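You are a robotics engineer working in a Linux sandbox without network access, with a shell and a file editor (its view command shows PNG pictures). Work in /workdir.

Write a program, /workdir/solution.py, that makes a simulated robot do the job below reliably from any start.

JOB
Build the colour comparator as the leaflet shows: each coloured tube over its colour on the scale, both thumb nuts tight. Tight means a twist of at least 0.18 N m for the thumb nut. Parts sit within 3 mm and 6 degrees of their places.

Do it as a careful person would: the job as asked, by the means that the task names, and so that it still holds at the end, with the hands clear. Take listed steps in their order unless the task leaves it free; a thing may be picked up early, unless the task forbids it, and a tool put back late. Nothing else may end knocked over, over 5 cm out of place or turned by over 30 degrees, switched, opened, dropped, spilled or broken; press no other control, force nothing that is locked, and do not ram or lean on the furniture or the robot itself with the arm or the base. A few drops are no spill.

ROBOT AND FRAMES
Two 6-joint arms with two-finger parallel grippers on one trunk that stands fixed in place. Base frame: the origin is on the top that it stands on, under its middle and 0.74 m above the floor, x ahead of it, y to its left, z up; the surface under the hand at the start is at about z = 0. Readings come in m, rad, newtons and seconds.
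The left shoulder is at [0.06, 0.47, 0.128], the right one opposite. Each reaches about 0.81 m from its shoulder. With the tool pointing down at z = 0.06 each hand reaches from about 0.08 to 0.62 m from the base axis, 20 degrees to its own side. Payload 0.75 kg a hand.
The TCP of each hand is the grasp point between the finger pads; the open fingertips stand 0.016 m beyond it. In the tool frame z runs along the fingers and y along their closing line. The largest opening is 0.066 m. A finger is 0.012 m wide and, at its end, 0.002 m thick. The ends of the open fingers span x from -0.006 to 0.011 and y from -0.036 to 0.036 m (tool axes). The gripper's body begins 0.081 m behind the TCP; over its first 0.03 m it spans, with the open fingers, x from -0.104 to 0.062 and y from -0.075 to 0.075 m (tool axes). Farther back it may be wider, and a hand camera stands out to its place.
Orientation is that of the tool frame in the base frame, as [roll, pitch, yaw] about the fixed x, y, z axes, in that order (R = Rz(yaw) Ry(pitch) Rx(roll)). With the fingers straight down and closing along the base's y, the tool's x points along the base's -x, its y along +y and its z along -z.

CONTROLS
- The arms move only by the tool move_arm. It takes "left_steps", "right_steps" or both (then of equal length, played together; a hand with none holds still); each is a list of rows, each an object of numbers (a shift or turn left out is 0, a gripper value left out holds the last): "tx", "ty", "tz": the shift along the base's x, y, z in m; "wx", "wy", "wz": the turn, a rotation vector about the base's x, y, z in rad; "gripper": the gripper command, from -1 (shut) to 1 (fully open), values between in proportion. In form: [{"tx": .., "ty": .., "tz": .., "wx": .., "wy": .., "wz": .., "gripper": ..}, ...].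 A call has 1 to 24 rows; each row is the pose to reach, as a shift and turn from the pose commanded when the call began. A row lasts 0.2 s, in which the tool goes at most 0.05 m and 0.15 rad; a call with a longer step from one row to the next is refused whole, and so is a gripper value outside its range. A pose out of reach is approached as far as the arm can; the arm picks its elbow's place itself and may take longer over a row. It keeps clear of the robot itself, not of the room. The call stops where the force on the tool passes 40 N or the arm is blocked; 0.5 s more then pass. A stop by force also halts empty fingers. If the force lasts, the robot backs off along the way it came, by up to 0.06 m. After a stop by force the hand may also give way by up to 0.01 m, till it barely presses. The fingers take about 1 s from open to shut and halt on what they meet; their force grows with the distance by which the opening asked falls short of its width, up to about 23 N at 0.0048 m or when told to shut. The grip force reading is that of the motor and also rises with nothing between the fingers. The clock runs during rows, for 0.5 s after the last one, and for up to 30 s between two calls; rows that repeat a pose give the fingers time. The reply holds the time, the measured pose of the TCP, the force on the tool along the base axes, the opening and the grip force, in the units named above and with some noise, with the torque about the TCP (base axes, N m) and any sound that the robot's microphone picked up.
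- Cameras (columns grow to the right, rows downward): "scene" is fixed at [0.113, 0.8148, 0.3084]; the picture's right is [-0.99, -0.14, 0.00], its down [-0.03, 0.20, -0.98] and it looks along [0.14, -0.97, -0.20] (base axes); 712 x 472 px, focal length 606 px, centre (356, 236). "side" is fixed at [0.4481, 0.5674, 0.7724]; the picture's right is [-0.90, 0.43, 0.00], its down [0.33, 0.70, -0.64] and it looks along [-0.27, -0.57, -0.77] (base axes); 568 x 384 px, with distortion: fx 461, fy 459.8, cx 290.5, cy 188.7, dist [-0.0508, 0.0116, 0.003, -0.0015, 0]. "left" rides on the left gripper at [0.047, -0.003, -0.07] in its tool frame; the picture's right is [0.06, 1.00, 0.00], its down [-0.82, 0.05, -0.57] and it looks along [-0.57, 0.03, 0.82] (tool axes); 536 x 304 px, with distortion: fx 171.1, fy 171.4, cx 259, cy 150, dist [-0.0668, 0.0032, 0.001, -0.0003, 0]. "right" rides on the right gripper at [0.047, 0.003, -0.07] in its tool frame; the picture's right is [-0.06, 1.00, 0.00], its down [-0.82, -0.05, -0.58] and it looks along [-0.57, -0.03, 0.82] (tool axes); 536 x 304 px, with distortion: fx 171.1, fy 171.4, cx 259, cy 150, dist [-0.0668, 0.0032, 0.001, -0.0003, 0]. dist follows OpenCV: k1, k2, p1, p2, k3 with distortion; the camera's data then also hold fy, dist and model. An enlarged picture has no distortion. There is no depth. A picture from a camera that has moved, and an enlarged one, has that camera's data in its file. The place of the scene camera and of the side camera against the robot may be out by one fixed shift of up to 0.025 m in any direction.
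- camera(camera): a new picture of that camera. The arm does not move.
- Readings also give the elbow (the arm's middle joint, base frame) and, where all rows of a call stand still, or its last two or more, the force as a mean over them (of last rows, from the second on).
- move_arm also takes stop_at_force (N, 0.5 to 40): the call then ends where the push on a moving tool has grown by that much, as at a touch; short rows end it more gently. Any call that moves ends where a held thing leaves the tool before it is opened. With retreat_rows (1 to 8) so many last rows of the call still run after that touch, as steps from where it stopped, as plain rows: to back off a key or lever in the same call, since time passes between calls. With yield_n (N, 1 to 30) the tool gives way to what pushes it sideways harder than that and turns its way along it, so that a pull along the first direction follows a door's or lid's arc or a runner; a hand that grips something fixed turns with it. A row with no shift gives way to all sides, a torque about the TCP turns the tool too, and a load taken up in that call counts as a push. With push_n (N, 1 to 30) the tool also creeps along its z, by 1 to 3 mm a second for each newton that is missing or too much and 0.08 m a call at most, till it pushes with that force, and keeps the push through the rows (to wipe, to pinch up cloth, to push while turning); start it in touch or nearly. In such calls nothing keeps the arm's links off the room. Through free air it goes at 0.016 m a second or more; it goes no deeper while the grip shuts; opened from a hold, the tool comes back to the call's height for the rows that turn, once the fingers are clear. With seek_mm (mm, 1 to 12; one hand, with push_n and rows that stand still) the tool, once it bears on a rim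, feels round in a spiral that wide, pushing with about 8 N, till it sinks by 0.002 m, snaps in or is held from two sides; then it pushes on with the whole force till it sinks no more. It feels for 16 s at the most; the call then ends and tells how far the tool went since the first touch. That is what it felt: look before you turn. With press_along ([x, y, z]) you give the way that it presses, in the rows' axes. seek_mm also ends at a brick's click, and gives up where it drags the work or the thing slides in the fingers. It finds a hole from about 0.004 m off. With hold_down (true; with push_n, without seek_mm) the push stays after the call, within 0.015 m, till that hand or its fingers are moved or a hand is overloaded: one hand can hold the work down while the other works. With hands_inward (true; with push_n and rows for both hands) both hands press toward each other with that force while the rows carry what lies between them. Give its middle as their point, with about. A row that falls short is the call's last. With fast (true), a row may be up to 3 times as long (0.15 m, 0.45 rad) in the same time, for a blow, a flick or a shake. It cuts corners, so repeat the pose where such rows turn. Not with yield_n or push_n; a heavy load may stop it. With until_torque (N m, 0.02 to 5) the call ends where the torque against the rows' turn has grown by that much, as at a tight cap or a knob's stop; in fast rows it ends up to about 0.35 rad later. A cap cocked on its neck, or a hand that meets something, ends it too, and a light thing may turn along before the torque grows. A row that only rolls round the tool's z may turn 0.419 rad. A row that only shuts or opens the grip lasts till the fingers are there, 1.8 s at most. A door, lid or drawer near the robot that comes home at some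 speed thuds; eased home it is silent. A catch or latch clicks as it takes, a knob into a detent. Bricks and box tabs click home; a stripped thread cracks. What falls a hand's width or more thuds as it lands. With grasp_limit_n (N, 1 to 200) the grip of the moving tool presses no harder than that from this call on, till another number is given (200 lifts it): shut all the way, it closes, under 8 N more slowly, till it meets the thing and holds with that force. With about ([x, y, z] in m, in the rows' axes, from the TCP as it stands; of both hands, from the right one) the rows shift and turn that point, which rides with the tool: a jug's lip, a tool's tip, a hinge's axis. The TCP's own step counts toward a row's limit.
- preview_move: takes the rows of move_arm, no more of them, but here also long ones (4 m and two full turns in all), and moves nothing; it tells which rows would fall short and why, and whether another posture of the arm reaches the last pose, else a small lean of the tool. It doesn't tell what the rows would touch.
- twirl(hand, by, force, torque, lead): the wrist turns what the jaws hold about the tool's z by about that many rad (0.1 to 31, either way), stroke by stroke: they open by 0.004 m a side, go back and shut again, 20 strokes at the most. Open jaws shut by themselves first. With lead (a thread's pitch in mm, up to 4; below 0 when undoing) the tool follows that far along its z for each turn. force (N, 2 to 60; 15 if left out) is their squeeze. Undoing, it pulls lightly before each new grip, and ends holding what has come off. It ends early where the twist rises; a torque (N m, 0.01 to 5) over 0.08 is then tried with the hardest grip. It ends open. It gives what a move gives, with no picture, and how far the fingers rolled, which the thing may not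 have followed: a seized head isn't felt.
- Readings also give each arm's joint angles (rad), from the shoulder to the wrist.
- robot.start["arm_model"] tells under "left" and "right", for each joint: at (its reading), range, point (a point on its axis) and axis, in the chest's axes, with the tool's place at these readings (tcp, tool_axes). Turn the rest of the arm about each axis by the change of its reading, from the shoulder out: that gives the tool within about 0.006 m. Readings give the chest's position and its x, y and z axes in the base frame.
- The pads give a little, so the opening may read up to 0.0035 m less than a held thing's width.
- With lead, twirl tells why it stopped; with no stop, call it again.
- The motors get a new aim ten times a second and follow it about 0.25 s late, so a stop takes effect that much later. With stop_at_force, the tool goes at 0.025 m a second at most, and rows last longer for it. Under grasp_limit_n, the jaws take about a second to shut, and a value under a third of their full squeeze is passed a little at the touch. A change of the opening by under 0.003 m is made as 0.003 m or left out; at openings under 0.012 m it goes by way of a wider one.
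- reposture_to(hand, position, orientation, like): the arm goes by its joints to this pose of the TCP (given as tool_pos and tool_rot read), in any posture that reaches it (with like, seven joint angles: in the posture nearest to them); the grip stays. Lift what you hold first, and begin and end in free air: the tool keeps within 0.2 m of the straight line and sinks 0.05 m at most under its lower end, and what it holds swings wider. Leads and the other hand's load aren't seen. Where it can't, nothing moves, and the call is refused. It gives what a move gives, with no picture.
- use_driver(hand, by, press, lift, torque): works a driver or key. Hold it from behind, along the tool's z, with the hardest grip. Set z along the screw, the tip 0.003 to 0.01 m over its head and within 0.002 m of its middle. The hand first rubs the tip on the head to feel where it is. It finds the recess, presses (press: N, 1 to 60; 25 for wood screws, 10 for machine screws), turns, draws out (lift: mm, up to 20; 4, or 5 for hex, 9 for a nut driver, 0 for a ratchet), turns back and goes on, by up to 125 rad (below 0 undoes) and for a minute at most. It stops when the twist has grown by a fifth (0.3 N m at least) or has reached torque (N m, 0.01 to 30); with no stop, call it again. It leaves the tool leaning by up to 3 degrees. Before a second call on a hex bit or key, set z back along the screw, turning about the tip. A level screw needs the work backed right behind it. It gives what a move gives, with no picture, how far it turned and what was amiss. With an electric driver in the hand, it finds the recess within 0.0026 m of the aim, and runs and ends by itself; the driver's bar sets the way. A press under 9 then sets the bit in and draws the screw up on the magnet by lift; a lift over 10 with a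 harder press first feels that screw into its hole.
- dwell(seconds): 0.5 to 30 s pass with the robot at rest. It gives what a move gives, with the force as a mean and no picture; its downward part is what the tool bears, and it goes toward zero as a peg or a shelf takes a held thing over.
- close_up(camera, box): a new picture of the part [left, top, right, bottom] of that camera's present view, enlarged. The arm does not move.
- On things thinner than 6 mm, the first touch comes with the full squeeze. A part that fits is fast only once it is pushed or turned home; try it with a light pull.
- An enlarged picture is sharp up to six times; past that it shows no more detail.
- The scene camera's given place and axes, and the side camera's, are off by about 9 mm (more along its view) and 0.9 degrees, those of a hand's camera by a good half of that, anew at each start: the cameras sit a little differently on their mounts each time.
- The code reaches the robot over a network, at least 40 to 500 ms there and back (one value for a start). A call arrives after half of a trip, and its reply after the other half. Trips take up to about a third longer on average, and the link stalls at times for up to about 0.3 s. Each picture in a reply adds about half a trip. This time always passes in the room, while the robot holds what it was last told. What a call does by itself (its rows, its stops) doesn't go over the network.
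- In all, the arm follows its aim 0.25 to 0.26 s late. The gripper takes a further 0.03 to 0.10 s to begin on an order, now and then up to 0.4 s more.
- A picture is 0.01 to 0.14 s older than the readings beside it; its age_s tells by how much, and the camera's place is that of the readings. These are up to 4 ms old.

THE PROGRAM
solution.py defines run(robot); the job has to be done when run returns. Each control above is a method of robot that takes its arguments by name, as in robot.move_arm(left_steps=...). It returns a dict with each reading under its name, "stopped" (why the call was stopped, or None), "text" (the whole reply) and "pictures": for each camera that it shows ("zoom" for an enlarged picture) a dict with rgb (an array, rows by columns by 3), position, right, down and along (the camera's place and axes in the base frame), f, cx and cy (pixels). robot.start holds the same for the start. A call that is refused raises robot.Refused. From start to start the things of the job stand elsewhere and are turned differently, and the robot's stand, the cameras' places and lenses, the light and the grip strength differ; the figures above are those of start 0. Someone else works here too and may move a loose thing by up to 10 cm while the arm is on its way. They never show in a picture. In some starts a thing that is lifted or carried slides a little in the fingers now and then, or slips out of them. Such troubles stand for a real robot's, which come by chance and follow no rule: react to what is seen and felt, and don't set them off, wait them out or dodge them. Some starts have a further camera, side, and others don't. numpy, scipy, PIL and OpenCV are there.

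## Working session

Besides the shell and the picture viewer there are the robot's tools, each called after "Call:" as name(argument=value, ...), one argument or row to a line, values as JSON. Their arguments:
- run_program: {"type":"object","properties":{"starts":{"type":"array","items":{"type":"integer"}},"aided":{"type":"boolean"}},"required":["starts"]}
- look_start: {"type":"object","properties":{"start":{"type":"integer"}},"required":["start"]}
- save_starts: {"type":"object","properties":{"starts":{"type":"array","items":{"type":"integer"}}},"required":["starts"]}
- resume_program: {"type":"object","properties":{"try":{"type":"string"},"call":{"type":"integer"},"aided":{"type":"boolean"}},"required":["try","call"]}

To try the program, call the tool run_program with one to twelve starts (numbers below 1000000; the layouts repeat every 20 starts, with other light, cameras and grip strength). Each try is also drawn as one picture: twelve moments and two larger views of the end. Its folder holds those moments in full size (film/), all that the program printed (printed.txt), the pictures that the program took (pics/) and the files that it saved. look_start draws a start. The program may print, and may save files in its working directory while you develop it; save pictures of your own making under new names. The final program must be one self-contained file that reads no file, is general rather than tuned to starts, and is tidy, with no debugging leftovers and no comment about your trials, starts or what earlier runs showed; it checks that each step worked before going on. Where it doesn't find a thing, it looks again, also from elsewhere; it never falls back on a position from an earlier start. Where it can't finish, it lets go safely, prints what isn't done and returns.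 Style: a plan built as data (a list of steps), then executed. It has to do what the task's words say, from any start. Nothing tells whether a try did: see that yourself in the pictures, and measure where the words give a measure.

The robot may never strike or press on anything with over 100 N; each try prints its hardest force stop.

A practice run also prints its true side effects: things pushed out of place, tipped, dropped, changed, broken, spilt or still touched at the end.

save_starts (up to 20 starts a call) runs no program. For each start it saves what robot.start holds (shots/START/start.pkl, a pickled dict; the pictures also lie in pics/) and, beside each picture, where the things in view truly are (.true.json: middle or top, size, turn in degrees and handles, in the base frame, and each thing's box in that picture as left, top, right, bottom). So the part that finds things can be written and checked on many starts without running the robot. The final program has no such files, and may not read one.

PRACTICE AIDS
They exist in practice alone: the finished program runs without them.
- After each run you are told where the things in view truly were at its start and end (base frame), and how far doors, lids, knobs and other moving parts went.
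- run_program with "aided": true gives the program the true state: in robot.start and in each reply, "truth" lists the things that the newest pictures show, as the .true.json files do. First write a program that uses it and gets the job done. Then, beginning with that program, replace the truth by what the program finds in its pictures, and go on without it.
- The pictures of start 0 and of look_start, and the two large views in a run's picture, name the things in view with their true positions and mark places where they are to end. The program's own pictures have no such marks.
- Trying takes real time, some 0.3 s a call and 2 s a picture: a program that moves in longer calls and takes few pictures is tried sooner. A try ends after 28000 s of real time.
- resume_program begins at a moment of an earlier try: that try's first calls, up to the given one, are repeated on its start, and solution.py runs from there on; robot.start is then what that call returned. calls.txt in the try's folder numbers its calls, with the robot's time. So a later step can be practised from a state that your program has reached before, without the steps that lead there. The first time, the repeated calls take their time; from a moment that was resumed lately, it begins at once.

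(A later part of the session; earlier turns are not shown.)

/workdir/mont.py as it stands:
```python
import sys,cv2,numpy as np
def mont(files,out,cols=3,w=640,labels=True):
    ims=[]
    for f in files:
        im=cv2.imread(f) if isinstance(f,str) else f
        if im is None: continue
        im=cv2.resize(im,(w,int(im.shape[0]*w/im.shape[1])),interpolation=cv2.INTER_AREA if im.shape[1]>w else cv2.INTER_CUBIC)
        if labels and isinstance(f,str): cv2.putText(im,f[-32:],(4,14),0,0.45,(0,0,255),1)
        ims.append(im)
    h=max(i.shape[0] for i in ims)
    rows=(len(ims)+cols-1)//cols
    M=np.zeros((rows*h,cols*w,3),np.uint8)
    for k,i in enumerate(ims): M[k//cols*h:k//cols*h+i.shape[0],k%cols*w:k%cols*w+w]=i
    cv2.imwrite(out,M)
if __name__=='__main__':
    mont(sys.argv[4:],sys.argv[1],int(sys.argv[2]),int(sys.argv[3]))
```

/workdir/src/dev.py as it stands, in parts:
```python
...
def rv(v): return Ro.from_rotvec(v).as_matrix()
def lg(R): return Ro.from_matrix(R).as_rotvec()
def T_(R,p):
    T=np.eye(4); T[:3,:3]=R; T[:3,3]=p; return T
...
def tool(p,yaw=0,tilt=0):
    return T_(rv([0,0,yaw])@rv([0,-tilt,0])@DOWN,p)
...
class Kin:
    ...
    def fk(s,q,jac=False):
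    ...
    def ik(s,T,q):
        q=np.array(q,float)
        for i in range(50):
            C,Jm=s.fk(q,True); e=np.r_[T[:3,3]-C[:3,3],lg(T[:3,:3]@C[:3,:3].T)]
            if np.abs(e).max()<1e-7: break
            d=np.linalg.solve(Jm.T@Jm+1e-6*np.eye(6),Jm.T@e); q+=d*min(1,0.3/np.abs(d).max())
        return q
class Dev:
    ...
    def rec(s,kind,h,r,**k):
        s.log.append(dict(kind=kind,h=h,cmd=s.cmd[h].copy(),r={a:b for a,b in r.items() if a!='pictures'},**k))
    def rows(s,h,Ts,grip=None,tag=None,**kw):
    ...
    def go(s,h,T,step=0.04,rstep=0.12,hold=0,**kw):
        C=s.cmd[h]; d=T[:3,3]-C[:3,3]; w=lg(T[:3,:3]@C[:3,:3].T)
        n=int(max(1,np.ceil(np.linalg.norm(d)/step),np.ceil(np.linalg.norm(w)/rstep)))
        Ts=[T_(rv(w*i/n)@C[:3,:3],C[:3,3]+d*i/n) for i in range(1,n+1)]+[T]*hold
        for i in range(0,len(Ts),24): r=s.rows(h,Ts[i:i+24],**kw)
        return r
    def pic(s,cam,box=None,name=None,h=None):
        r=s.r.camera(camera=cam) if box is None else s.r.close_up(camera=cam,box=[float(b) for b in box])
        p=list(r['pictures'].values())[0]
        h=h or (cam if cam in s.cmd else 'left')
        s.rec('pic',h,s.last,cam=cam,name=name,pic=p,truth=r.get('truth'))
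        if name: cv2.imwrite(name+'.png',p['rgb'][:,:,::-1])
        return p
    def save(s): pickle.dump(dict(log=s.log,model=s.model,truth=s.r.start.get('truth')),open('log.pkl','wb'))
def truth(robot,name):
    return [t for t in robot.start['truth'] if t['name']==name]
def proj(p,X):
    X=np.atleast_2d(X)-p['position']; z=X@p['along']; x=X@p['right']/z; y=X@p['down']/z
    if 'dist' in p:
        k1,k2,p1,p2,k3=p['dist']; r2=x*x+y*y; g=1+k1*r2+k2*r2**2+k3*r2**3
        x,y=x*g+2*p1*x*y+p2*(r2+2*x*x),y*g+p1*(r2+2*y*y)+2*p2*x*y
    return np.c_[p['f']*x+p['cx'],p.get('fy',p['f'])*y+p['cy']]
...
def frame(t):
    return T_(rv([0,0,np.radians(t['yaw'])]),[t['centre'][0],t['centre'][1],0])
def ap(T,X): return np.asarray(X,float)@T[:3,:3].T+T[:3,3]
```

View /workdir/v/a.png

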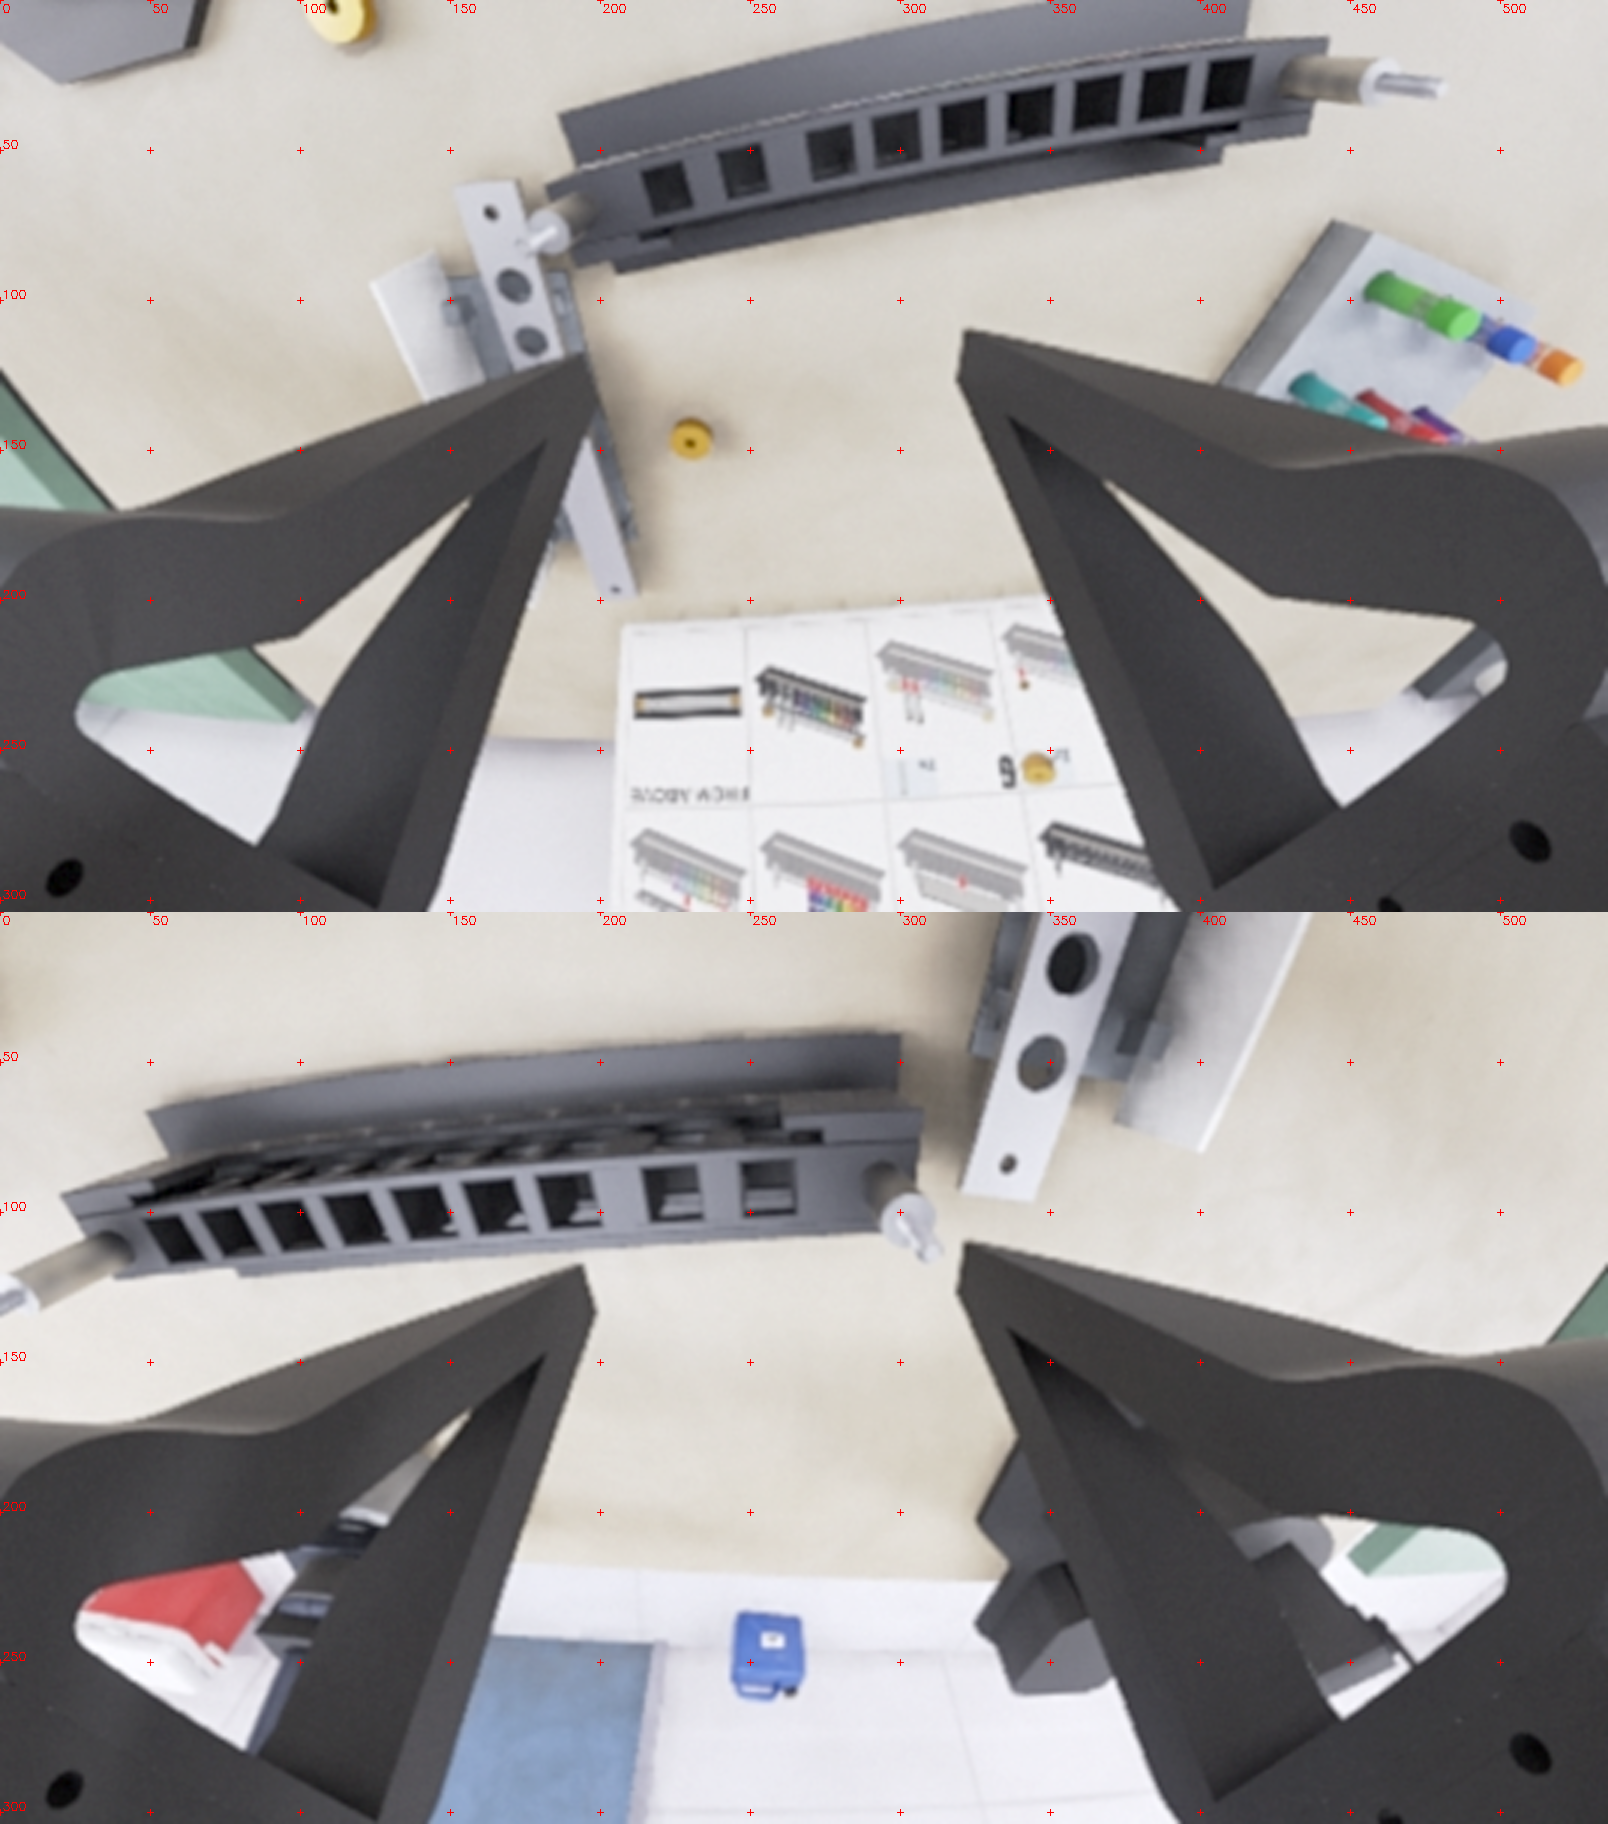

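```bash
cd /workdir; cat > ba0.py <<'E'
import sys; sys.path.insert(0,'src'); from dev import *
from scipy.optimize import least_squares
np.set_printoptions(precision=2,suppress=True,linewidth=200)
def getpic(run,name):
    L=pickle.load(open(run+'/log.pkl','rb')); return [e for e in L['log'] if e.get('name')==name][0]['pic']
P=[getpic('runs/005_start4','R0'),getpic('runs/007_start4','F0')]
names=['xb','y0','y1','zt','xp','yp','zp']+['h%d'%i for i in range(1,10)]
g0=[147,-17,17,57,135,-4,92]+[-100+22*i for i in range(9)]
def obs(g):
    xb,y0,y1,zt,xp,yp,zp=g[:7]; h=g[7:]
    A=[((150,-38,6),(558,114)),((150,38,6),(616,273)),((-150,38,6),(1221,162)),((xb,y0,zt),(546,185)),((xb,y1,zt),(576,265)),((-xb,y0,zt),(1328,37)),((-xb,y1,zt),(1307,134)),((xp,yp,114.5),(528,247)),((-xp,yp,114.5),(1440,87)),((xp,yp,zp),(550,232)),((-xp,yp,zp),(1380,81))]
    A+=[((h[8-i],yp,zt),u) for i,u in enumerate([(667,189),(743,170),(831,151),(897,138),(964,125),(1030,113),(1097,102),(1164,92),(1229,83)])]
    Bq=[((150,38,6),(900,1034)),((-150,38,6),(147,1111)),((-150,-38,6),(240,1276)),((xb,y1,zt),(922,1108)),((-xb,y1,zt),(61,1195)),((-xb,y0,zt),(115,1278)),((xp,yp,114.5),(931,1251)),((xp,yp,zp),(908,1222))]
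    Bq+=[((h[8-i],yp,zt),u) for i,u in enumerate([(768,1188),(672,1193),(568,1200),(495,1206),(424,1213),(356,1219),(292,1226),(231,1233),(174,1239)])]
    Bq=[(X,(u[0],u[1]-912)) for X,u in Bq]
    return A,Bq
B=frame(dict(yaw=-81,centre=[0.222,-0.105]))
def res(x):
    r=[]
    for k,O in enumerate(obs(x[12:])):
        X=np.array([o[0] for o in O])/1e3; u=np.array([o[1] for o in O])/3
        W=ap(B,X); c=P[k]['position']; W=(W-c-x[6*k+3:6*k+6])@rv(x[6*k:6*k+3])+c
        r.append((proj(P[k],W)-u).ravel())
    return np.concatenate(r)
s=least_squares(res,np.r_[np.zeros(12),g0],x_scale=np.r_[np.ones(12)*1e-3,np.ones(16)])
print(dict(zip(names,s.x[12:].round(1)))); print(s.fun); 
for k in range(2): print(np.degrees(s.x[6*k:6*k+3]),s.x[6*k+3:6*k+6]*1e3)
E
python3 ba0.py
```

```text
{'xb': np.float64(145.6), 'y0': np.float64(-13.4), 'y1': np.float64(18.9), 'zt': np.float64(56.7), 'xp': np.float64(133.2), 'yp': np.float64(-2.1), 'zp': np.float64(94.6), 'h1': np.float64(-109.3), 'h2': np.float64(-85.1), 'h3': np.float64(-60.9), 'h4': np.float64(-36.9), 'h5': np.float64(-13.0), 'h6': np.float64(11.2), 'h7': np.float64(35.3), 'h8': np.float64(68.6), 'h9': np.float64(98.9)}
[ 0.03 -0.7   0.64  0.48 -0.18  0.34 -0.09  0.2   0.82  0.39  0.33 -0.07 -0.14 -0.27 -1.17  0.25 -0.36  0.18 -0.2  -0.16  0.13  0.14  0.31 -0.35  0.42  0.11  0.31  0.08  0.09 -0.05 -0.03 -0.02  0.08
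 -0.04 -0.08 -0.11 -0.21 -0.19 -0.24 -0.17  0.16 -0.35 -0.   -0.29  0.51  0.91  0.11  0.4  -0.1  -0.08 -0.08  0.06 -0.49  0.1  -0.28 -0.16  0.3  -0.19  0.33  0.06  0.26  0.13  0.09  0.05 -0.04 -0.22
  0.08 -0.09 -0.09 -0.19 -0.23 -0.2  -0.23  0.16]
[-0.45 -1.92  0.76] [ 2.36  4.63 -4.  ]
[-0.58 -2.27  1.12] [-6.02  3.64 -1.4 ]
```

```bash
cd /workdir; cat > vis0.py <<'E'
import sys; sys.path.insert(0,'src'); from dev import *
from scipy.optimize import least_squares
np.set_printoptions(precision=2,suppress=True,linewidth=200)
inv=np.linalg.inv
def load(run): return pickle.load(open(glob.glob('runs/%s*'%run)[0]+'/log.pkl','rb'))
import glob
def campose(p):
    U,_,V=np.linalg.svd(np.c_[p['right'],p['down'],p['along']]); return T_(U@V,p['position'])
def exp6(x): return T_(rv(x[3:]),x[:3])
class View:
    def __init__(s,p):
        s.p=p; s.img=p['rgb'].astype(np.float32); s.f=np.array([p['f'],p.get('fy',p['f'])]); s.c=np.array([p['cx'],p['cy']])-0.5; s.k=p.get('dist'); s.mask=None
        s.size=np.array(s.img.shape[1::-1])
    def px(s,X):
        n=X[...,:2]/np.maximum(X[...,2:],1e-3)
        if s.k is not None:
            k1,k2,p1,p2,k3=s.k; x,y=n[...,0],n[...,1]; r2=np.minimum(x*x+y*y,9); g=1+k1*r2+k2*r2**2+k3*r2**3
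            n=np.stack([x*g+2*p1*x*y+p2*(r2+2*x*x),y*g+p1*(r2+2*y*y)+2*p2*x*y],-1)
        return n*s.f+s.c
    def peaks(s,u,n,reach):
        d=np.arange(-reach-1.5,reach+1.6,0.5); t=n[:,::-1]*[1,-1]
        prof=0
        for a in(-1.5,0,1.5):
            m=(u[:,None]+d[None,:,None]*n[:,None]+a*t[:,None]).astype(np.float32)
            prof=prof+cv2.remap(s.img,m,None,cv2.INTER_LINEAR,borderMode=cv2.BORDER_REPLICATE)/3
        g=np.linalg.norm(prof[:,3:]-prof[:,:-3],axis=2); lev=(prof[:,3:]+prof[:,:-3]).mean(2)/2
        d=(d[3:]+d[:-3])/2
        a,b,c=g[:,:-2],g[:,1:-1],g[:,2:]
        sc=np.where((b>a)&(b>=c)&(b>7),b/(lev[:,1:-1]+30),0)
        off=d[1:-1]+0.25*(a-c)/np.minimum(a-2*b+c,-1e-6)
        return off,sc
class Shape:
    def __init__(s): s.L=[];s.C=[];s.S=[];s.boxes=[];s.cyls=[]
    def line(s,a,b,n=8):
        a=np.array(a,float)/1e3;b=np.array(b,float)/1e3; t=(np.arange(n)+.5)/n*.9+.05
        s.L.append((a+t[:,None]*(b-a),np.tile((b-a)/np.linalg.norm(b-a),(n,1))))
    def rect(s,x0,x1,y0,y1,z,nx=8,ny=8):
        for y in(y0,y1): s.line((x0,y,z),(x1,y,z),nx)
        for x in(x0,x1): s.line((x,y0,z),(x,y1,z),ny)
    def ring(s,x,y,z,r,n=24):
        a=np.arange(n)*2*np.pi/n; s.L.append((np.c_[x+r*np.cos(a),y+r*np.sin(a),z+0*a]/1e3,np.c_[-np.sin(a),np.cos(a),0*a]))
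    def side(s,x,y,r,z0,z1,n=8,solid=True):
        s.S.append((x/1e3,y/1e3,r/1e3,z0/1e3,z1/1e3,n))
        if solid: s.cyls.append(np.array([x,y,r-.3,z0+.3,z1-.3])/1e3)
    def box(s,x0,x1,y0,y1,z0,z1): s.boxes.append(np.array([[x0+.3,y0+.3,z0+.3],[x1-.3,y1-.3,z1-.3]])/1e3)
    def pts(s,eye):
        P=[l[0] for l in s.L];D=[l[1] for l in s.L]
        for x,y,r,z0,z1,n in s.S:
            v=eye[:2]-[x,y]; a=np.arctan2(v[1],v[0]); b=np.arccos(min(1,r/np.linalg.norm(v)))
            for g in(a-b,a+b):
                P.append(np.c_[np.full(n,x+r*np.cos(g)),np.full(n,y+r*np.sin(g)),z0+(z1-z0)*(np.arange(n)+.5)/n]); D.append(np.tile([0,0,1.],(n,1)))
        return np.vstack(P),np.vstack(D)
    def hidden(s,X,eye):
        d=eye-X; d=np.where(np.abs(d)<1e-9,1e-9,d); H=np.zeros(len(X),bool)
        for lo,hi in s.boxes:
            a=(lo-X)/d;b=(hi-X)/d; t0=np.minimum(a,b).max(1);t1=np.maximum(a,b).min(1); H|=(t1>np.maximum(t0,0))&(t0<1)
        for x,y,r,z0,z1 in s.cyls:
            o=X[:,:2]-[x,y]; A=(d[:,:2]**2).sum(1);B=(o*d[:,:2]).sum(1);Q=B*B-A*((o*o).sum(1)-r*r); q=np.sqrt(np.maximum(Q,0))
            a=(z0-X[:,2])/d[:,2];b=(z1-X[:,2])/d[:,2]
            t0=np.maximum((-B-q)/A,np.minimum(a,b));t1=np.minimum((-B+q)/A,np.maximum(a,b)); H|=(Q>0)&(t1>np.maximum(t0,0))&(t0<1)
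        return H
def match(v,sh,T,reach,hide=None):
    eye=inv(T)[:3,3]; X,D=sh.pts(eye); Xc=ap(T,X); u=v.px(Xc); t=v.px(ap(T,X+D*1e-4))-u; t/=np.linalg.norm(t,axis=1)[:,None]+1e-12
    ok=(Xc[:,2]>0.02)&(u>3).all(1)&(u<v.size-4).all(1)&~sh.hidden(X,eye)&(np.linalg.norm(Xc[:,:2],axis=1)<2.6*Xc[:,2])
    if hide is not None: ok&=~hide(Xc)
    i=np.nonzero(ok)[0]
    if len(i)==0: return i,np.zeros((0,2)),np.zeros((0,2)),np.zeros(0),u[i]
    n=t[i,::-1]*[1,-1]; off,sc=v.peaks(u[i],n,reach)
    k=(np.minimum(sc,0.5)**0.5*np.exp(-0.5*(off/(0.7*reach))**2)).argmax(1); r=np.arange(len(i)); w=np.minimum(sc[r,k]/0.15,1)
    return i,u[i]+n*np.where(w>0,off[r,k],0)[:,None],n,w,u[i]
def resid(v,sh,T,m):
    i,tgt,n,w,_=m; X,_=sh.pts(inv(T)[:3,3]); return ((v.px(ap(T,X[i]))-tgt)*n).sum(1)
def fit(views,sh,T,reaches=(12,8,5,3,2),hide=None,sig=(0.02,0.1)):
    T0=T
    for reach in reaches:
        for rep in range(2):
            M=[match(v,sh,T,reach*max(1,v.f[0]/400),hide) for v in views]; w=np.concatenate([m[3] for m in M])
            zs=np.concatenate([np.full(len(m[0]),max(1,v.f[0]/400)) for v,m in zip(views,M)])
            F=lambda T:np.concatenate([resid(v,sh,T,m) for v,m in zip(views,M)])/zs
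            for it in range(3):
                r=F(T); Jm=np.stack([(F(exp6(e*1e-5)@T)-r)/1e-5 for e in np.eye(6)],1); W=w/(1+(r/(0.25*reach))**2)
                D=T@inv(T0); pr=np.repeat(np.array(sig)**-2.,3)
                x=-np.linalg.solve(Jm.T*W@Jm+np.diag(pr),Jm.T@(W*r)+pr*np.r_[D[:3,3],lg(D[:3,:3])]); T=exp6(x)@T
    return T,((np.abs(r)<0.7)&(w>0)).sum(),len(r)
def draw(v,sh,T,k=2,hide=None,gamma=0.7):
    im=cv2.resize((255*(v.img[:,:,::-1]/255)**gamma).astype(np.uint8),None,fx=k,fy=k,interpolation=cv2.INTER_CUBIC)
    m=match(v,sh,T,3,hide)
    for u,t,w in zip(m[4],m[1],m[3]):
        cv2.circle(im,tuple(((u+.5)*k*16-8).astype(int)),20,(0,255,0) if w>0 and np.linalg.norm(u-t)<0.8 else (0,0,255),-1,cv2.LINE_AA,4)
    return im
def finger_hide(v):
    dark=(v.img.mean(2)<75).astype(np.uint8); H,W=dark.shape
    poly=np.array([[0,160],[80,158],[196,112],[205,130],[150,304],[380,304],[314,128],[320,104],[430,145],[536,135],[536,304],[0,304]])
    m=np.zeros((H,W),np.uint8); cv2.fillPoly(m,[poly],1)
    def hide(X):
        u=np.clip(v.px(X).round().astype(int),0,v.size-1); return m[u[:,1],u[:,0]]>0
    return hide
def groups(run,cam='right'):
    G=[]
    for e in load(run)['log']:
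        if e['kind']=='pic' and e['cam']==cam:
            if G and np.allclose(G[-1][0].p['position'],e['pic']['position'],atol=2e-3) and (cam=='scene' or 'dist' not in e['pic']): G[-1].append(View(e['pic']))
            else: G.append([View(e['pic'])])
            G[-1][-1].e=e
    return G
def bundle(items,mk,g,fixed=(),reaches=(3,2,1.5,1.5)):
    keys=[k for k in g if k not in fixed]
    for reach in reaches:
        sh=mk(g); dsh=[mk({**g,k:g[k]+0.01}) for k in keys]
        A=np.eye(len(keys))*0.05; b=np.zeros(len(keys)); keep=[]; tot=[]
        for it in items:
            views,T,hide=it; it[1]=T=fit(views,sh,T,(reach,),hide)[0]
            M=[match(v,sh,T,reach*max(1,v.f[0]/400),hide) for v in views]; w=np.concatenate([m[3] for m in M])
            F=lambda T,sh=sh:np.concatenate([resid(v,sh,T,m) for v,m in zip(views,M)])
            r=F(T); W=w/(1+(r/(0.4*reach))**2)
            Jp=np.stack([(F(exp6(e*1e-5)@T)-r)/1e-5 for e in np.eye(6)],1); Jg=np.stack([(F(T,s2)-r)/0.01 for s2 in dsh],1)
            Hp=inv(Jp.T*W@Jp+np.eye(6)*100); Hc=Jg.T*W@Jp
            A+=Jg.T*W@Jg-Hc@Hp@Hc.T; b+=Jg.T@(W*r)-Hc@Hp@(Jp.T@(W*r)); tot.append(np.abs(r[w>0]))
        x=-np.linalg.solve(A,b); sd=np.sqrt(np.diag(inv(A)))
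        for k,d in zip(keys,x): g[k]+=d
        print('median',np.median(np.concatenate(tot)))
    print({k:(round(float(g[k]),2),round(float(s),2)) for k,s in zip(keys,sd)})
    return g
E
cat > ba1.py <<'E'
from vis0 import *
from mont import mont
g=dict(L=150,W=38,zb=6,xb=145.6,y0=-13.4,y1=18.9,y2=10.5,y3=15,zt=56.7,xp=133.2,yp=-2.1,zp=94.6,rp=7,rs=3,zs=114,h1=-109.3,hp=24.1,h8=68.6,h9=98.9,hy=-2.1,hx=9,hw=9,xs=116,xs2=-116,xc=104,xc2=-104,zl=21)
def mk(g):
    locals().update(g); G=type('G',(),g); s=Shape()
    s.rect(-G.L,G.L,-G.W,G.W,G.zb,60,16); s.box(-G.L,G.L,-G.W,G.W,0,G.zb)
    s.box(-G.xb,G.xb,G.y0,G.y2,G.zb,G.zt); s.box(-G.xb,G.xb,G.y0,G.y1,G.zb,G.zl)
    s.line((-G.xb,G.y0,G.zt),(G.xb,G.y0,G.zt),50); s.line((G.xc2,G.y2,G.zt),(G.xc,G.y2,G.zt),40)
    for sg,xs,xc in((1,G.xs,G.xc),(-1,G.xs2,G.xc2)):
        xb=sg*G.xb
        s.line((xb,G.y0,G.zt),(xb,G.y1,G.zt),10); s.line((xb,G.y1,G.zt),(xc,G.y1,G.zt),12); s.line((xc,G.y1,G.zt),(xc,G.y3,G.zt),3); s.line((xc,G.y3,G.zt),(xs,G.y3,G.zt),6); s.line((xs,G.y2,G.zt),(xs,G.y3,G.zt),4)
        s.box(min(xc,xb),max(xc,xb),G.y3,G.y1,G.zl,G.zt); s.box(min(xs,xb),max(xs,xb),G.y2-1,G.y1,G.zl,G.zt)
        for y in(G.y0,G.y1): s.line((xb,y,G.zb),(xb,y,G.zt),12)
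        s.side(sg*G.xp,G.yp,G.rp,G.zt,G.zp,12); s.ring(sg*G.xp,G.yp,G.zp,G.rp); s.ring(sg*G.xp,G.yp,G.zt,G.rp); s.side(sg*G.xp,G.yp,G.rs,G.zp,G.zs-1,8)
    for x in [G.h1+G.hp*i for i in range(7)]+[G.h8,G.h9]: s.rect(x-G.hx,x+G.hx,G.hy-G.hw,G.hy+G.hw,G.zt,6,6)
    return s
if __name__=='__main__':
    B=frame(dict(yaw=-81,centre=[0.222,-0.105])); items=[]; ims=[]
    sh=mk(g)
    for G in groups('005')[:3]+groups('007')[:8]:
        C=campose(G[0].p); hide=finger_hide(G[0]); best=None
        for wy in(-2.2,0):
          for wx in(-1,1):
            for dx in(-.005,.005):
                C2=T_(rv(np.radians([wx,wy,1]))@C[:3,:3],C[:3,3]+[dx,.004,-.003])
                T,n,N=fit(G[:1],sh,inv(C2)@B,(10,6,3,2),hide)
                if best is None or n>best[1]: best=(T,n,N)
        T,n,N=fit(G,sh,best[0],(3,2),hide); Ct=B@inv(T)
        print(G[0].e['name'],best[1:],n,N,(Ct[:3,3]-C[:3,3])*1e3,np.degrees(lg(Ct[:3,:3]@C[:3,:3].T)))
        items.append([G,T,hide])
    g=bundle(items,mk,g,fixed=('L','zb','zs'),reaches=(3,3,2,2,1.5,1.5))
    pickle.dump((g,[i[1] for i in items]),open('ba1.pkl','wb'))
    sh=mk(g)
    mont([draw(items[a][0][b],sh,items[a][1],2,items[a][2]) for a,b in((0,1),(3,1),(6,2),(8,1),(9,1),(10,1))],'v/a.png',2,900)
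E
time python3 ba1.py
```

```text
R0 (np.int64(575), 647) 913 1166 [ 3.62  3.88 -5.34] [-0.14 -1.58  0.86]
R1 (np.int64(523), 602) 856 1134 [-5.53  7.3  -2.37] [-0.55 -2.06  0.97]
R2 (np.int64(580), 689) 817 1020 [ 0.14  9.18 -3.42] [-0.7  -1.45  0.97]
F0 (np.int64(490), 649) 759 1061 [-5.15  4.09 -2.49] [-0.57 -2.09  1.18]
F1 (np.int64(361), 486) 548 811 [ 0.5   4.69 -6.  ] [-0.9   0.06  1.19]
F2 (np.int64(219), 284) 449 607 [-6.74  4.8  -1.26] [-0.97 -2.7   1.41]
F3 (np.int64(285), 344) 422 539 [-0.21  6.32 -6.07] [-0.83 -0.05  1.11]
F4 (np.int64(405), 569) 552 903 [-4.32  3.01 -5.43] [-0.63 -1.88  1.36]
F5 (np.int64(570), 680) 925 1165 [-0.55  6.23 -6.69] [-0.19 -1.46  1.15]
F6 (np.int64(564), 640) 775 931 [-1.38  7.61 -4.88] [-0.28 -1.68  1.08]
F7 (np.int64(392), 473) 640 825 [-4.84  6.77 -2.83] [-0.49 -2.14  0.99]
median 0.3852059915489557
median 0.31620669363927945
median 0.28724161162299783
median 0.2828880995472111
median 0.27429247833269066
median 0.2738448307480133
{'W': (38.0, 0.03), 'xb': (145.84, 0.09), 'y0': (-14.03, 0.06), 'y1': (18.72, 0.06), 'y2': (9.8, 0.06), 'y3': (14.93, 0.07), 'zt': (56.46, 0.13), 'xp': (134.23, 0.09), 'yp': (-2.11, 0.08), 'zp': (92.08, 0.16), 'rp': (7.0, 0.02), 'rs': (2.99, 0.03), 'h1': (-108.0, 0.1), 'hp': (24.03, 0.02), 'h8': (69.24, 0.07), 'h9': (99.26, 0.08), 'hy': (-2.33, 0.06), 'hx': (8.72, 0.02), 'hw': (8.94, 0.02), 'xs': (116.59, 0.09), 'xs2': (-116.17, 0.12), 'xc': (104.5, 0.09), 'xc2': (-103.92, 0.12), 'zl': (21.0, 4.47)}
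real	0m14.722s
user	0m14.233s
sys	0m0.337s
```

View /workdir/v/a.png

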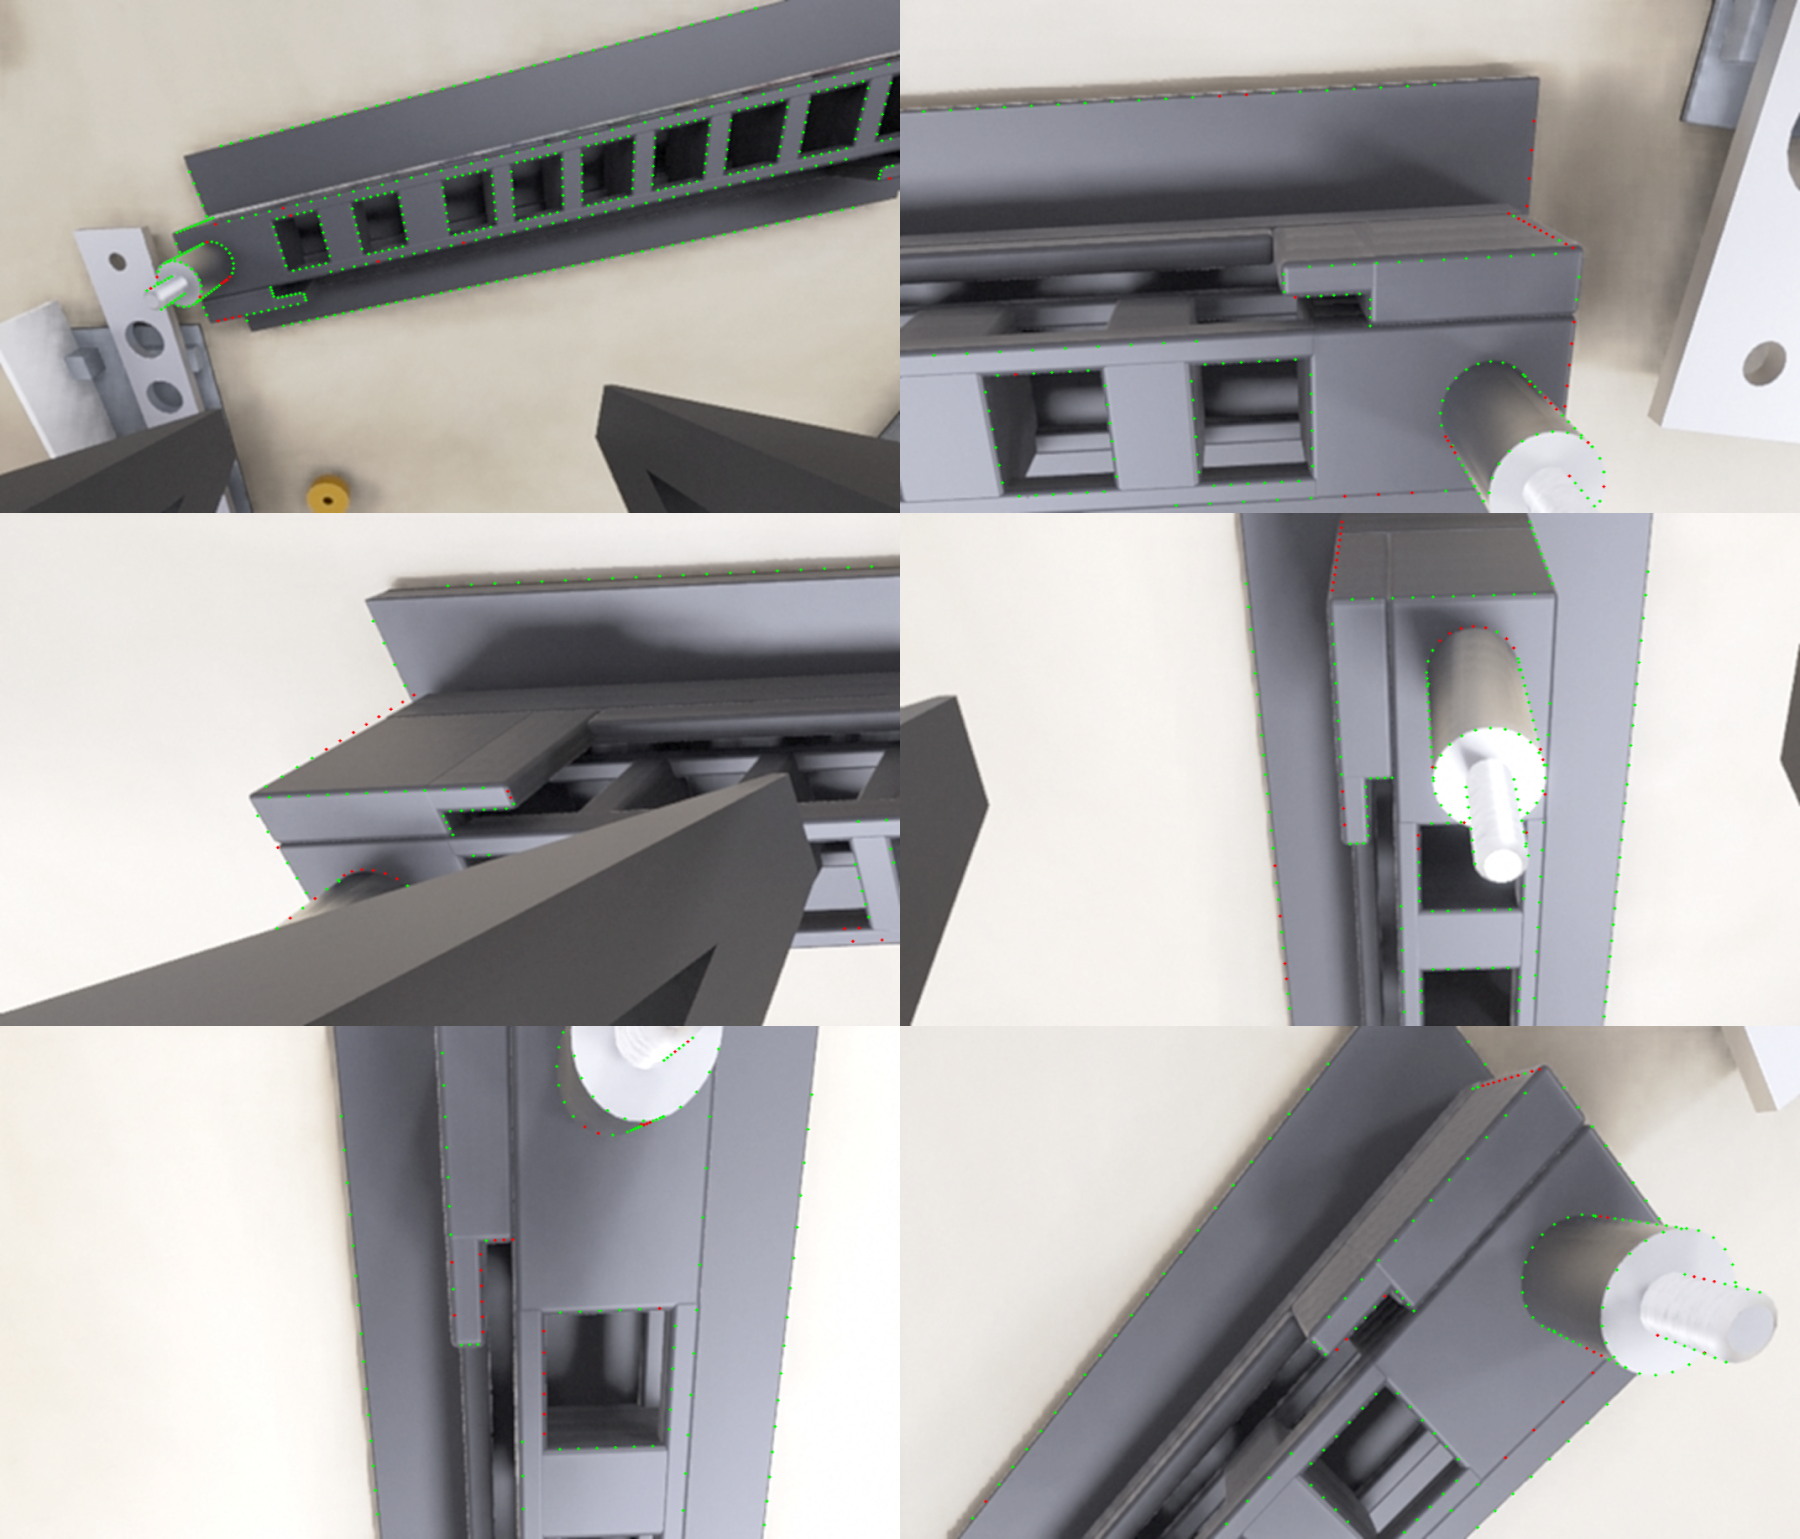

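```bash
cd /workdir; cat >> src/dev.py <<'E'
def arm_ik(K,T,h):
    S=K.pt[1]; w=T[:3,3]-0.1997*T[:3,2]-S; sg=-1 if h=='left' else 1
    az=np.arctan2(w[1],w[0]); r=np.hypot(w[0],w[1]); D=np.hypot(r,w[2])
    if D>0.598 or D<0.15: return None
    best=None
    for q6 in(-2,0,2):
        q=K.ik(T,[sg*az,0.3,1.0,0,1.5,q6]); q[5]=(q[5]+np.pi)%(2*np.pi)-np.pi
        if np.abs(K.fk(q)-T).max()<1e-4 and (q>K.rng[:,0]+.05).all() and (q<K.rng[:,1]-.05).all() and q[4]>0.35 and abs(q[3])<1.6: return q
def goq(d,h,q1,**kw):
    K=d.kin[h]; q0=K.ik(d.cmd[h],d.q(h)); n=1
    while True:
        Ts=[K.fk(q0+(q1-q0)*i/n) for i in range(n+1)]
        if all(np.linalg.norm(a[:3,3]-b[:3,3])<0.045 and np.linalg.norm(lg(a[:3,:3]@b[:3,:3].T))<0.14 for a,b in zip(Ts,Ts[1:])): break
        n+=1
    Ts=Ts[1:]
    for i in range(0,len(Ts),24): r=d.rows(h,Ts[i:i+24],**kw)
    return r
def home(d,h,p):
    r=d.r.reposture_to(hand=h,position=list(p),orientation=[np.pi,0,np.pi]); d.last=r; d.cmd[h]=tool(p); d.rec('rep',h,r,tag='rep')
E
cat > src/e4.py <<'E'
def run(robot):
    d=Dev(robot); rng=np.random.default_rng(1)
    try:
        B=frame(truth(robot,'comparator block')[0]); Rk=frame(truth(robot,'red standard tube')[0])
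        park={'left':[0.3,0.5,0.25],'right':[0.3,-0.5,0.25]}
        for h in park: home(d,h,park[h])
        for h in park:
            for gap in(66,45,25,16,4,0,66):
                d.rows(h,[d.cmd[h]],grip=gap/33-1); d.rows(h,[d.cmd[h]]*2); d.pic(h,None,None); d.log[-1]['tag']='grip'
        for h in park:
            K=d.kin[h]; S=K.pt[1]; n=0
            while n<26:
                O=B if (h=='right' or n%2) else Rk
                aim=ap(O,[rng.uniform(-.1,.1) if O is B else 0,0,0.05])
                az=np.arctan2(aim[1]-S[1],aim[0]-S[0]); tilt=rng.choice([0,0,0.3,0.6]); yaw=rng.uniform(-3.1,3.1) if tilt==0 else az+rng.uniform(-.5,.5)
                if tilt and rng.random()<0.6: yaw+=np.pi; tilt=-tilt
                T=tool([0,0,0],yaw,tilt); T[:3,3]=aim-rng.uniform(.13,.2)*T[:3,2]+rng.uniform(-0.02,0.02)*T[:3,0]
                if T[2,3]<0.18 or T[0,3]>0.4 or T[0,3]<0.13: continue
                q=arm_ik(K,T,h)
                if q is None: continue
                goq(d,h,q); d.pic(h); d.log[-1]['tag']='B' if O is B else 'R'
                if n%4==1:
                    for k in range(3):
                        T2=d.cmd[h].copy(); T2[:3,3]+=rng.uniform(-.008,.008,3); d.go(h,T2); d.pic(h); d.log[-1]['tag']='B' if O is B else 'R'
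                n+=1
            goq(d,h,arm_ik(K,tool(park[h]),h))
    finally: d.save()
E
cat src/dev.py src/e4.py > solution.py
```

```text
(no output)
```

Call:
run_program(
  starts=[16,1],
  aided=true,
)

```text
start 16: the program ran to its end; ended at 346 s after 246 calls; force stops 0; side effects: none; picture: runs/008_start16/film.png
truly, at the start (base frame, m): comparator block middle [0.278, -0.032, 0.057], turned 108.0 degrees; red standard tube middle [0.296, 0.22, 0.04], turned -89.0 degrees; orange standard tube middle [0.235, 0.269, 0.04], turned -89.0 degrees; yellow standard tube middle [0.356, 0.221, 0.04], turned -89.0 degrees; green standard tube middle [0.237, 0.169, 0.04], turned -89.0 degrees; teal standard tube middle [0.297, 0.17, 0.04], turned -89.0 degrees; blue standard tube middle [0.236, 0.219, 0.04], turned -89.0 degrees; purple standard tube middle [0.295, 0.27, 0.04], turned -89.0 degrees; long sample cell middle [0.355, 0.271, 0.064], turned -89.0 degrees; long sample cell middle [0.357, 0.171, 0.064], turned -89.0 degrees; milky screen middle [0.304, -0.358, 0.029], turned 174.0 degrees; top bar middle [0.309, -0.31, 0.018], turned 174.0 degrees; thumb nut middle [0.464, -0.177, 0.008], turned -105.0 degrees; thumb nut middle [0.4, -0.116, 0.008], turned 84.0 degrees; tube block middle [0.296, 0.22, 0.014], turned -89.0 degrees; parts rest middle [0.307, -0.332, 0.01], turned 174.0 degrees
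truly, at the end (base frame, m): comparator block middle [0.278, -0.032, 0.057], turned 108.0 degrees; red standard tube middle [0.296, 0.22, 0.04], turned -89.0 degrees; orange standard tube middle [0.235, 0.269, 0.04], turned -89.0 degrees; yellow standard tube middle [0.356, 0.221, 0.04], turned -89.0 degrees; green standard tube middle [0.237, 0.169, 0.04], turned -89.0 degrees; teal standard tube middle [0.297, 0.17, 0.04], turned -89.0 degrees; blue standard tube middle [0.236, 0.219, 0.04], turned -89.0 degrees; purple standard tube middle [0.295, 0.27, 0.04], turned -89.0 degrees; long sample cell middle [0.355, 0.271, 0.064], turned -89.0 degrees; long sample cell middle [0.357, 0.171, 0.064], turned -89.0 degrees; milky screen middle [0.304, -0.358, 0.029], turned 174.0 degrees; top bar middle [0.309, -0.31, 0.018], turned 174.0 degrees; thumb nut middle [0.464, -0.177, 0.008], turned -105.0 degrees; thumb nut middle [0.4, -0.116, 0.008], turned 84.0 degrees; parts rest middle [0.307, -0.332, 0.01], turned 174.0 degrees; tube block middle [0.296, 0.22, 0.014], turned -89.0 degrees

start 1: the program ran to its end; ended at 270 s after 242 calls; force stops 0; side effects: none; picture: runs/008_start1/film.png
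truly, at the start (base frame, m): comparator block middle [0.306, -0.033, 0.057], turned -59.0 degrees; red standard tube middle [0.293, 0.246, 0.04], turned -103.0 degrees; orange standard tube middle [0.245, 0.308, 0.04], turned -103.0 degrees; yellow standard tube middle [0.351, 0.233, 0.04], turned -103.0 degrees; green standard tube middle [0.223, 0.21, 0.04], turned -103.0 degrees; teal standard tube middle [0.282, 0.197, 0.04], turned -103.0 degrees; blue standard tube middle [0.234, 0.259, 0.04], turned -103.0 degrees; purple standard tube middle [0.304, 0.295, 0.04], turned -103.0 degrees; long sample cell middle [0.362, 0.281, 0.064], turned -103.0 degrees; long sample cell middle [0.34, 0.184, 0.064], turned -103.0 degrees; milky screen middle [0.364, -0.331, 0.029], turned 177.0 degrees; top bar middle [0.366, -0.283, 0.018], turned 177.0 degrees; thumb nut middle [0.327, -0.388, 0.008], turned -12.0 degrees; thumb nut middle [0.516, -0.426, 0.008], turned 24.0 degrees; tube block middle [0.293, 0.246, 0.014], turned -103.0 degrees; parts rest middle [0.365, -0.305, 0.01], turned 177.0 degrees
truly, at the end (base frame, m): comparator block middle [0.306, -0.033, 0.057], turned -59.0 degrees; red standard tube middle [0.293, 0.246, 0.04], turned -103.0 degrees; orange standard tube middle [0.245, 0.308, 0.04], turned -103.0 degrees; yellow standard tube middle [0.351, 0.233, 0.04], turned -103.0 degrees; green standard tube middle [0.223, 0.21, 0.04], turned -103.0 degrees; teal standard tube middle [0.282, 0.197, 0.04], turned -103.0 degrees; blue standard tube middle [0.234, 0.259, 0.04], turned -103.0 degrees; purple standard tube middle [0.304, 0.295, 0.04], turned -103.0 degrees; long sample cell middle [0.362, 0.281, 0.064], turned -103.0 degrees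; long sample cell middle [0.34, 0.184, 0.064], turned -103.0 degrees; milky screen middle [0.364, -0.331, 0.029], turned 177.0 degrees; top bar middle [0.366, -0.283, 0.018], turned 177.0 degrees; thumb nut middle [0.327, -0.388, 0.008], turned -12.0 degrees; thumb nut middle [0.516, -0.426, 0.008], turned 24.0 degrees; parts rest middle [0.365, -0.305, 0.01], turned 177.0 degrees; tube block middle [0.293, 0.246, 0.014], turned -103.0 degrees
```

```bash
cd /workdir; cat > ba2.py <<'E'
from vis0 import *
from mont import mont
import ba1
g=dict(L=150,W=38,zb=6,zf=1.5,xb=146,y0=-14,y1=19,y2=10,y3=15,zt=56,xp=134,yp=-2,zp=92,rp=7,rs=3,zs=114,h1=-108,hp=24,h8=69,h9=99,hy=-2,hx=8.8,hw=8.8,xs=116,xs2=-116,xc=104,xc2=-104,zl=21)
def mk(g):
    s=ba1.mk(g); s.rect(-g['L'],g['L'],-g['W'],g['W'],g['zf'],40,12); return s
def multi(G,sh,C,B,hide,n=10,seed=0):
    rng=np.random.default_rng(seed); best=None
    for k in range(n):
        C2=T_(rv(np.radians(rng.normal(0,2,3))*(k>0))@C[:3,:3],C[:3,3]+rng.normal(0,.004,3)*(k>0))
        T,m,N=fit(G[:1],sh,inv(C2)@B,(12,7,4,2),hide)
        if best is None or m/max(N,1)>best[1]/max(best[2],1): best=(T,m,N)
        if m>0.82*N: break
    return best
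if __name__=='__main__':
    run=sys.argv[1]; L=load(run); sh=mk(g); B=frame([t for t in L['truth'] if t['name']=='comparator block'][0]); out=[]; corr={}
    for i,e in enumerate(L['log']):
        if e.get('tag')!='B': continue
        v=View(e['pic']); hide=finger_hide(v); C=campose(v.p); h=e['h']
        T,n,N=multi([v],sh,C,B,hide,14)
        T,n,N=fit([v],sh,T,(2,1.5),hide,sig=(1,1)); Ct=B@inv(T)
        out.append((i,h,Ct,n,N))
    pickle.dump(out,open('fit_%s.pkl'%run,'wb'))
    print([(o[3]*100//o[4]) for o in out])
E
time (python3 ba2.py 008_start16 & python3 ba2.py 008_start1/ ; wait) 2>&1 | sed 's/np.int64//g'; ls fit*
```

```text
Traceback (most recent call last):
  File "/workdir/ba2.py", line 16, in <module>
    run=sys.argv[1]; L=load(run); sh=mk(g); B=frame([t for t in L['truth'] if t['name']=='comparator block'][0]); out=[]; corr={}
                       ~~~~^^^^^
  File "/workdir/vis0.py", line 5, in load
    def load(run): return pickle.load(open(glob.glob('runs/%s*'%run)[0]+'/log.pkl','rb'))
                                      ~~~~^^^^^^^^^^^^^^^^^^^^^^^^^^^^^^^^^^^^^^^^^^^^^^
FileNotFoundError: [Errno 2] No such file or directory: 'runs/008_start1/film/log.pkl'
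[(88), (86), (85), (85), (86), (90), (89), (88), (87), (39), (84), (85), (85), (82), (87), (75), (76), (76), (75), (83), (32), (43), (51), (45), (86), (43), (47), (37), (46), (78), (86), (44), (56), (55), (91), (87), (90), (87), (87), (93), (95), (93), (91), (89), (93), (90), (93), (87), (86), (89), (91), (93), (91), (91), (90), (93), (87), (87), (81), (87), (81), (87), (97), (92), (96), (94), (97), (95), (92), (94), (93), (91), (90), (89), (88), (90), (94), (96), (94), (96), (96)]
fit_008_start16.pkl
real	0m44.540s
user	0m44.371s
sys	0m0.241s
```

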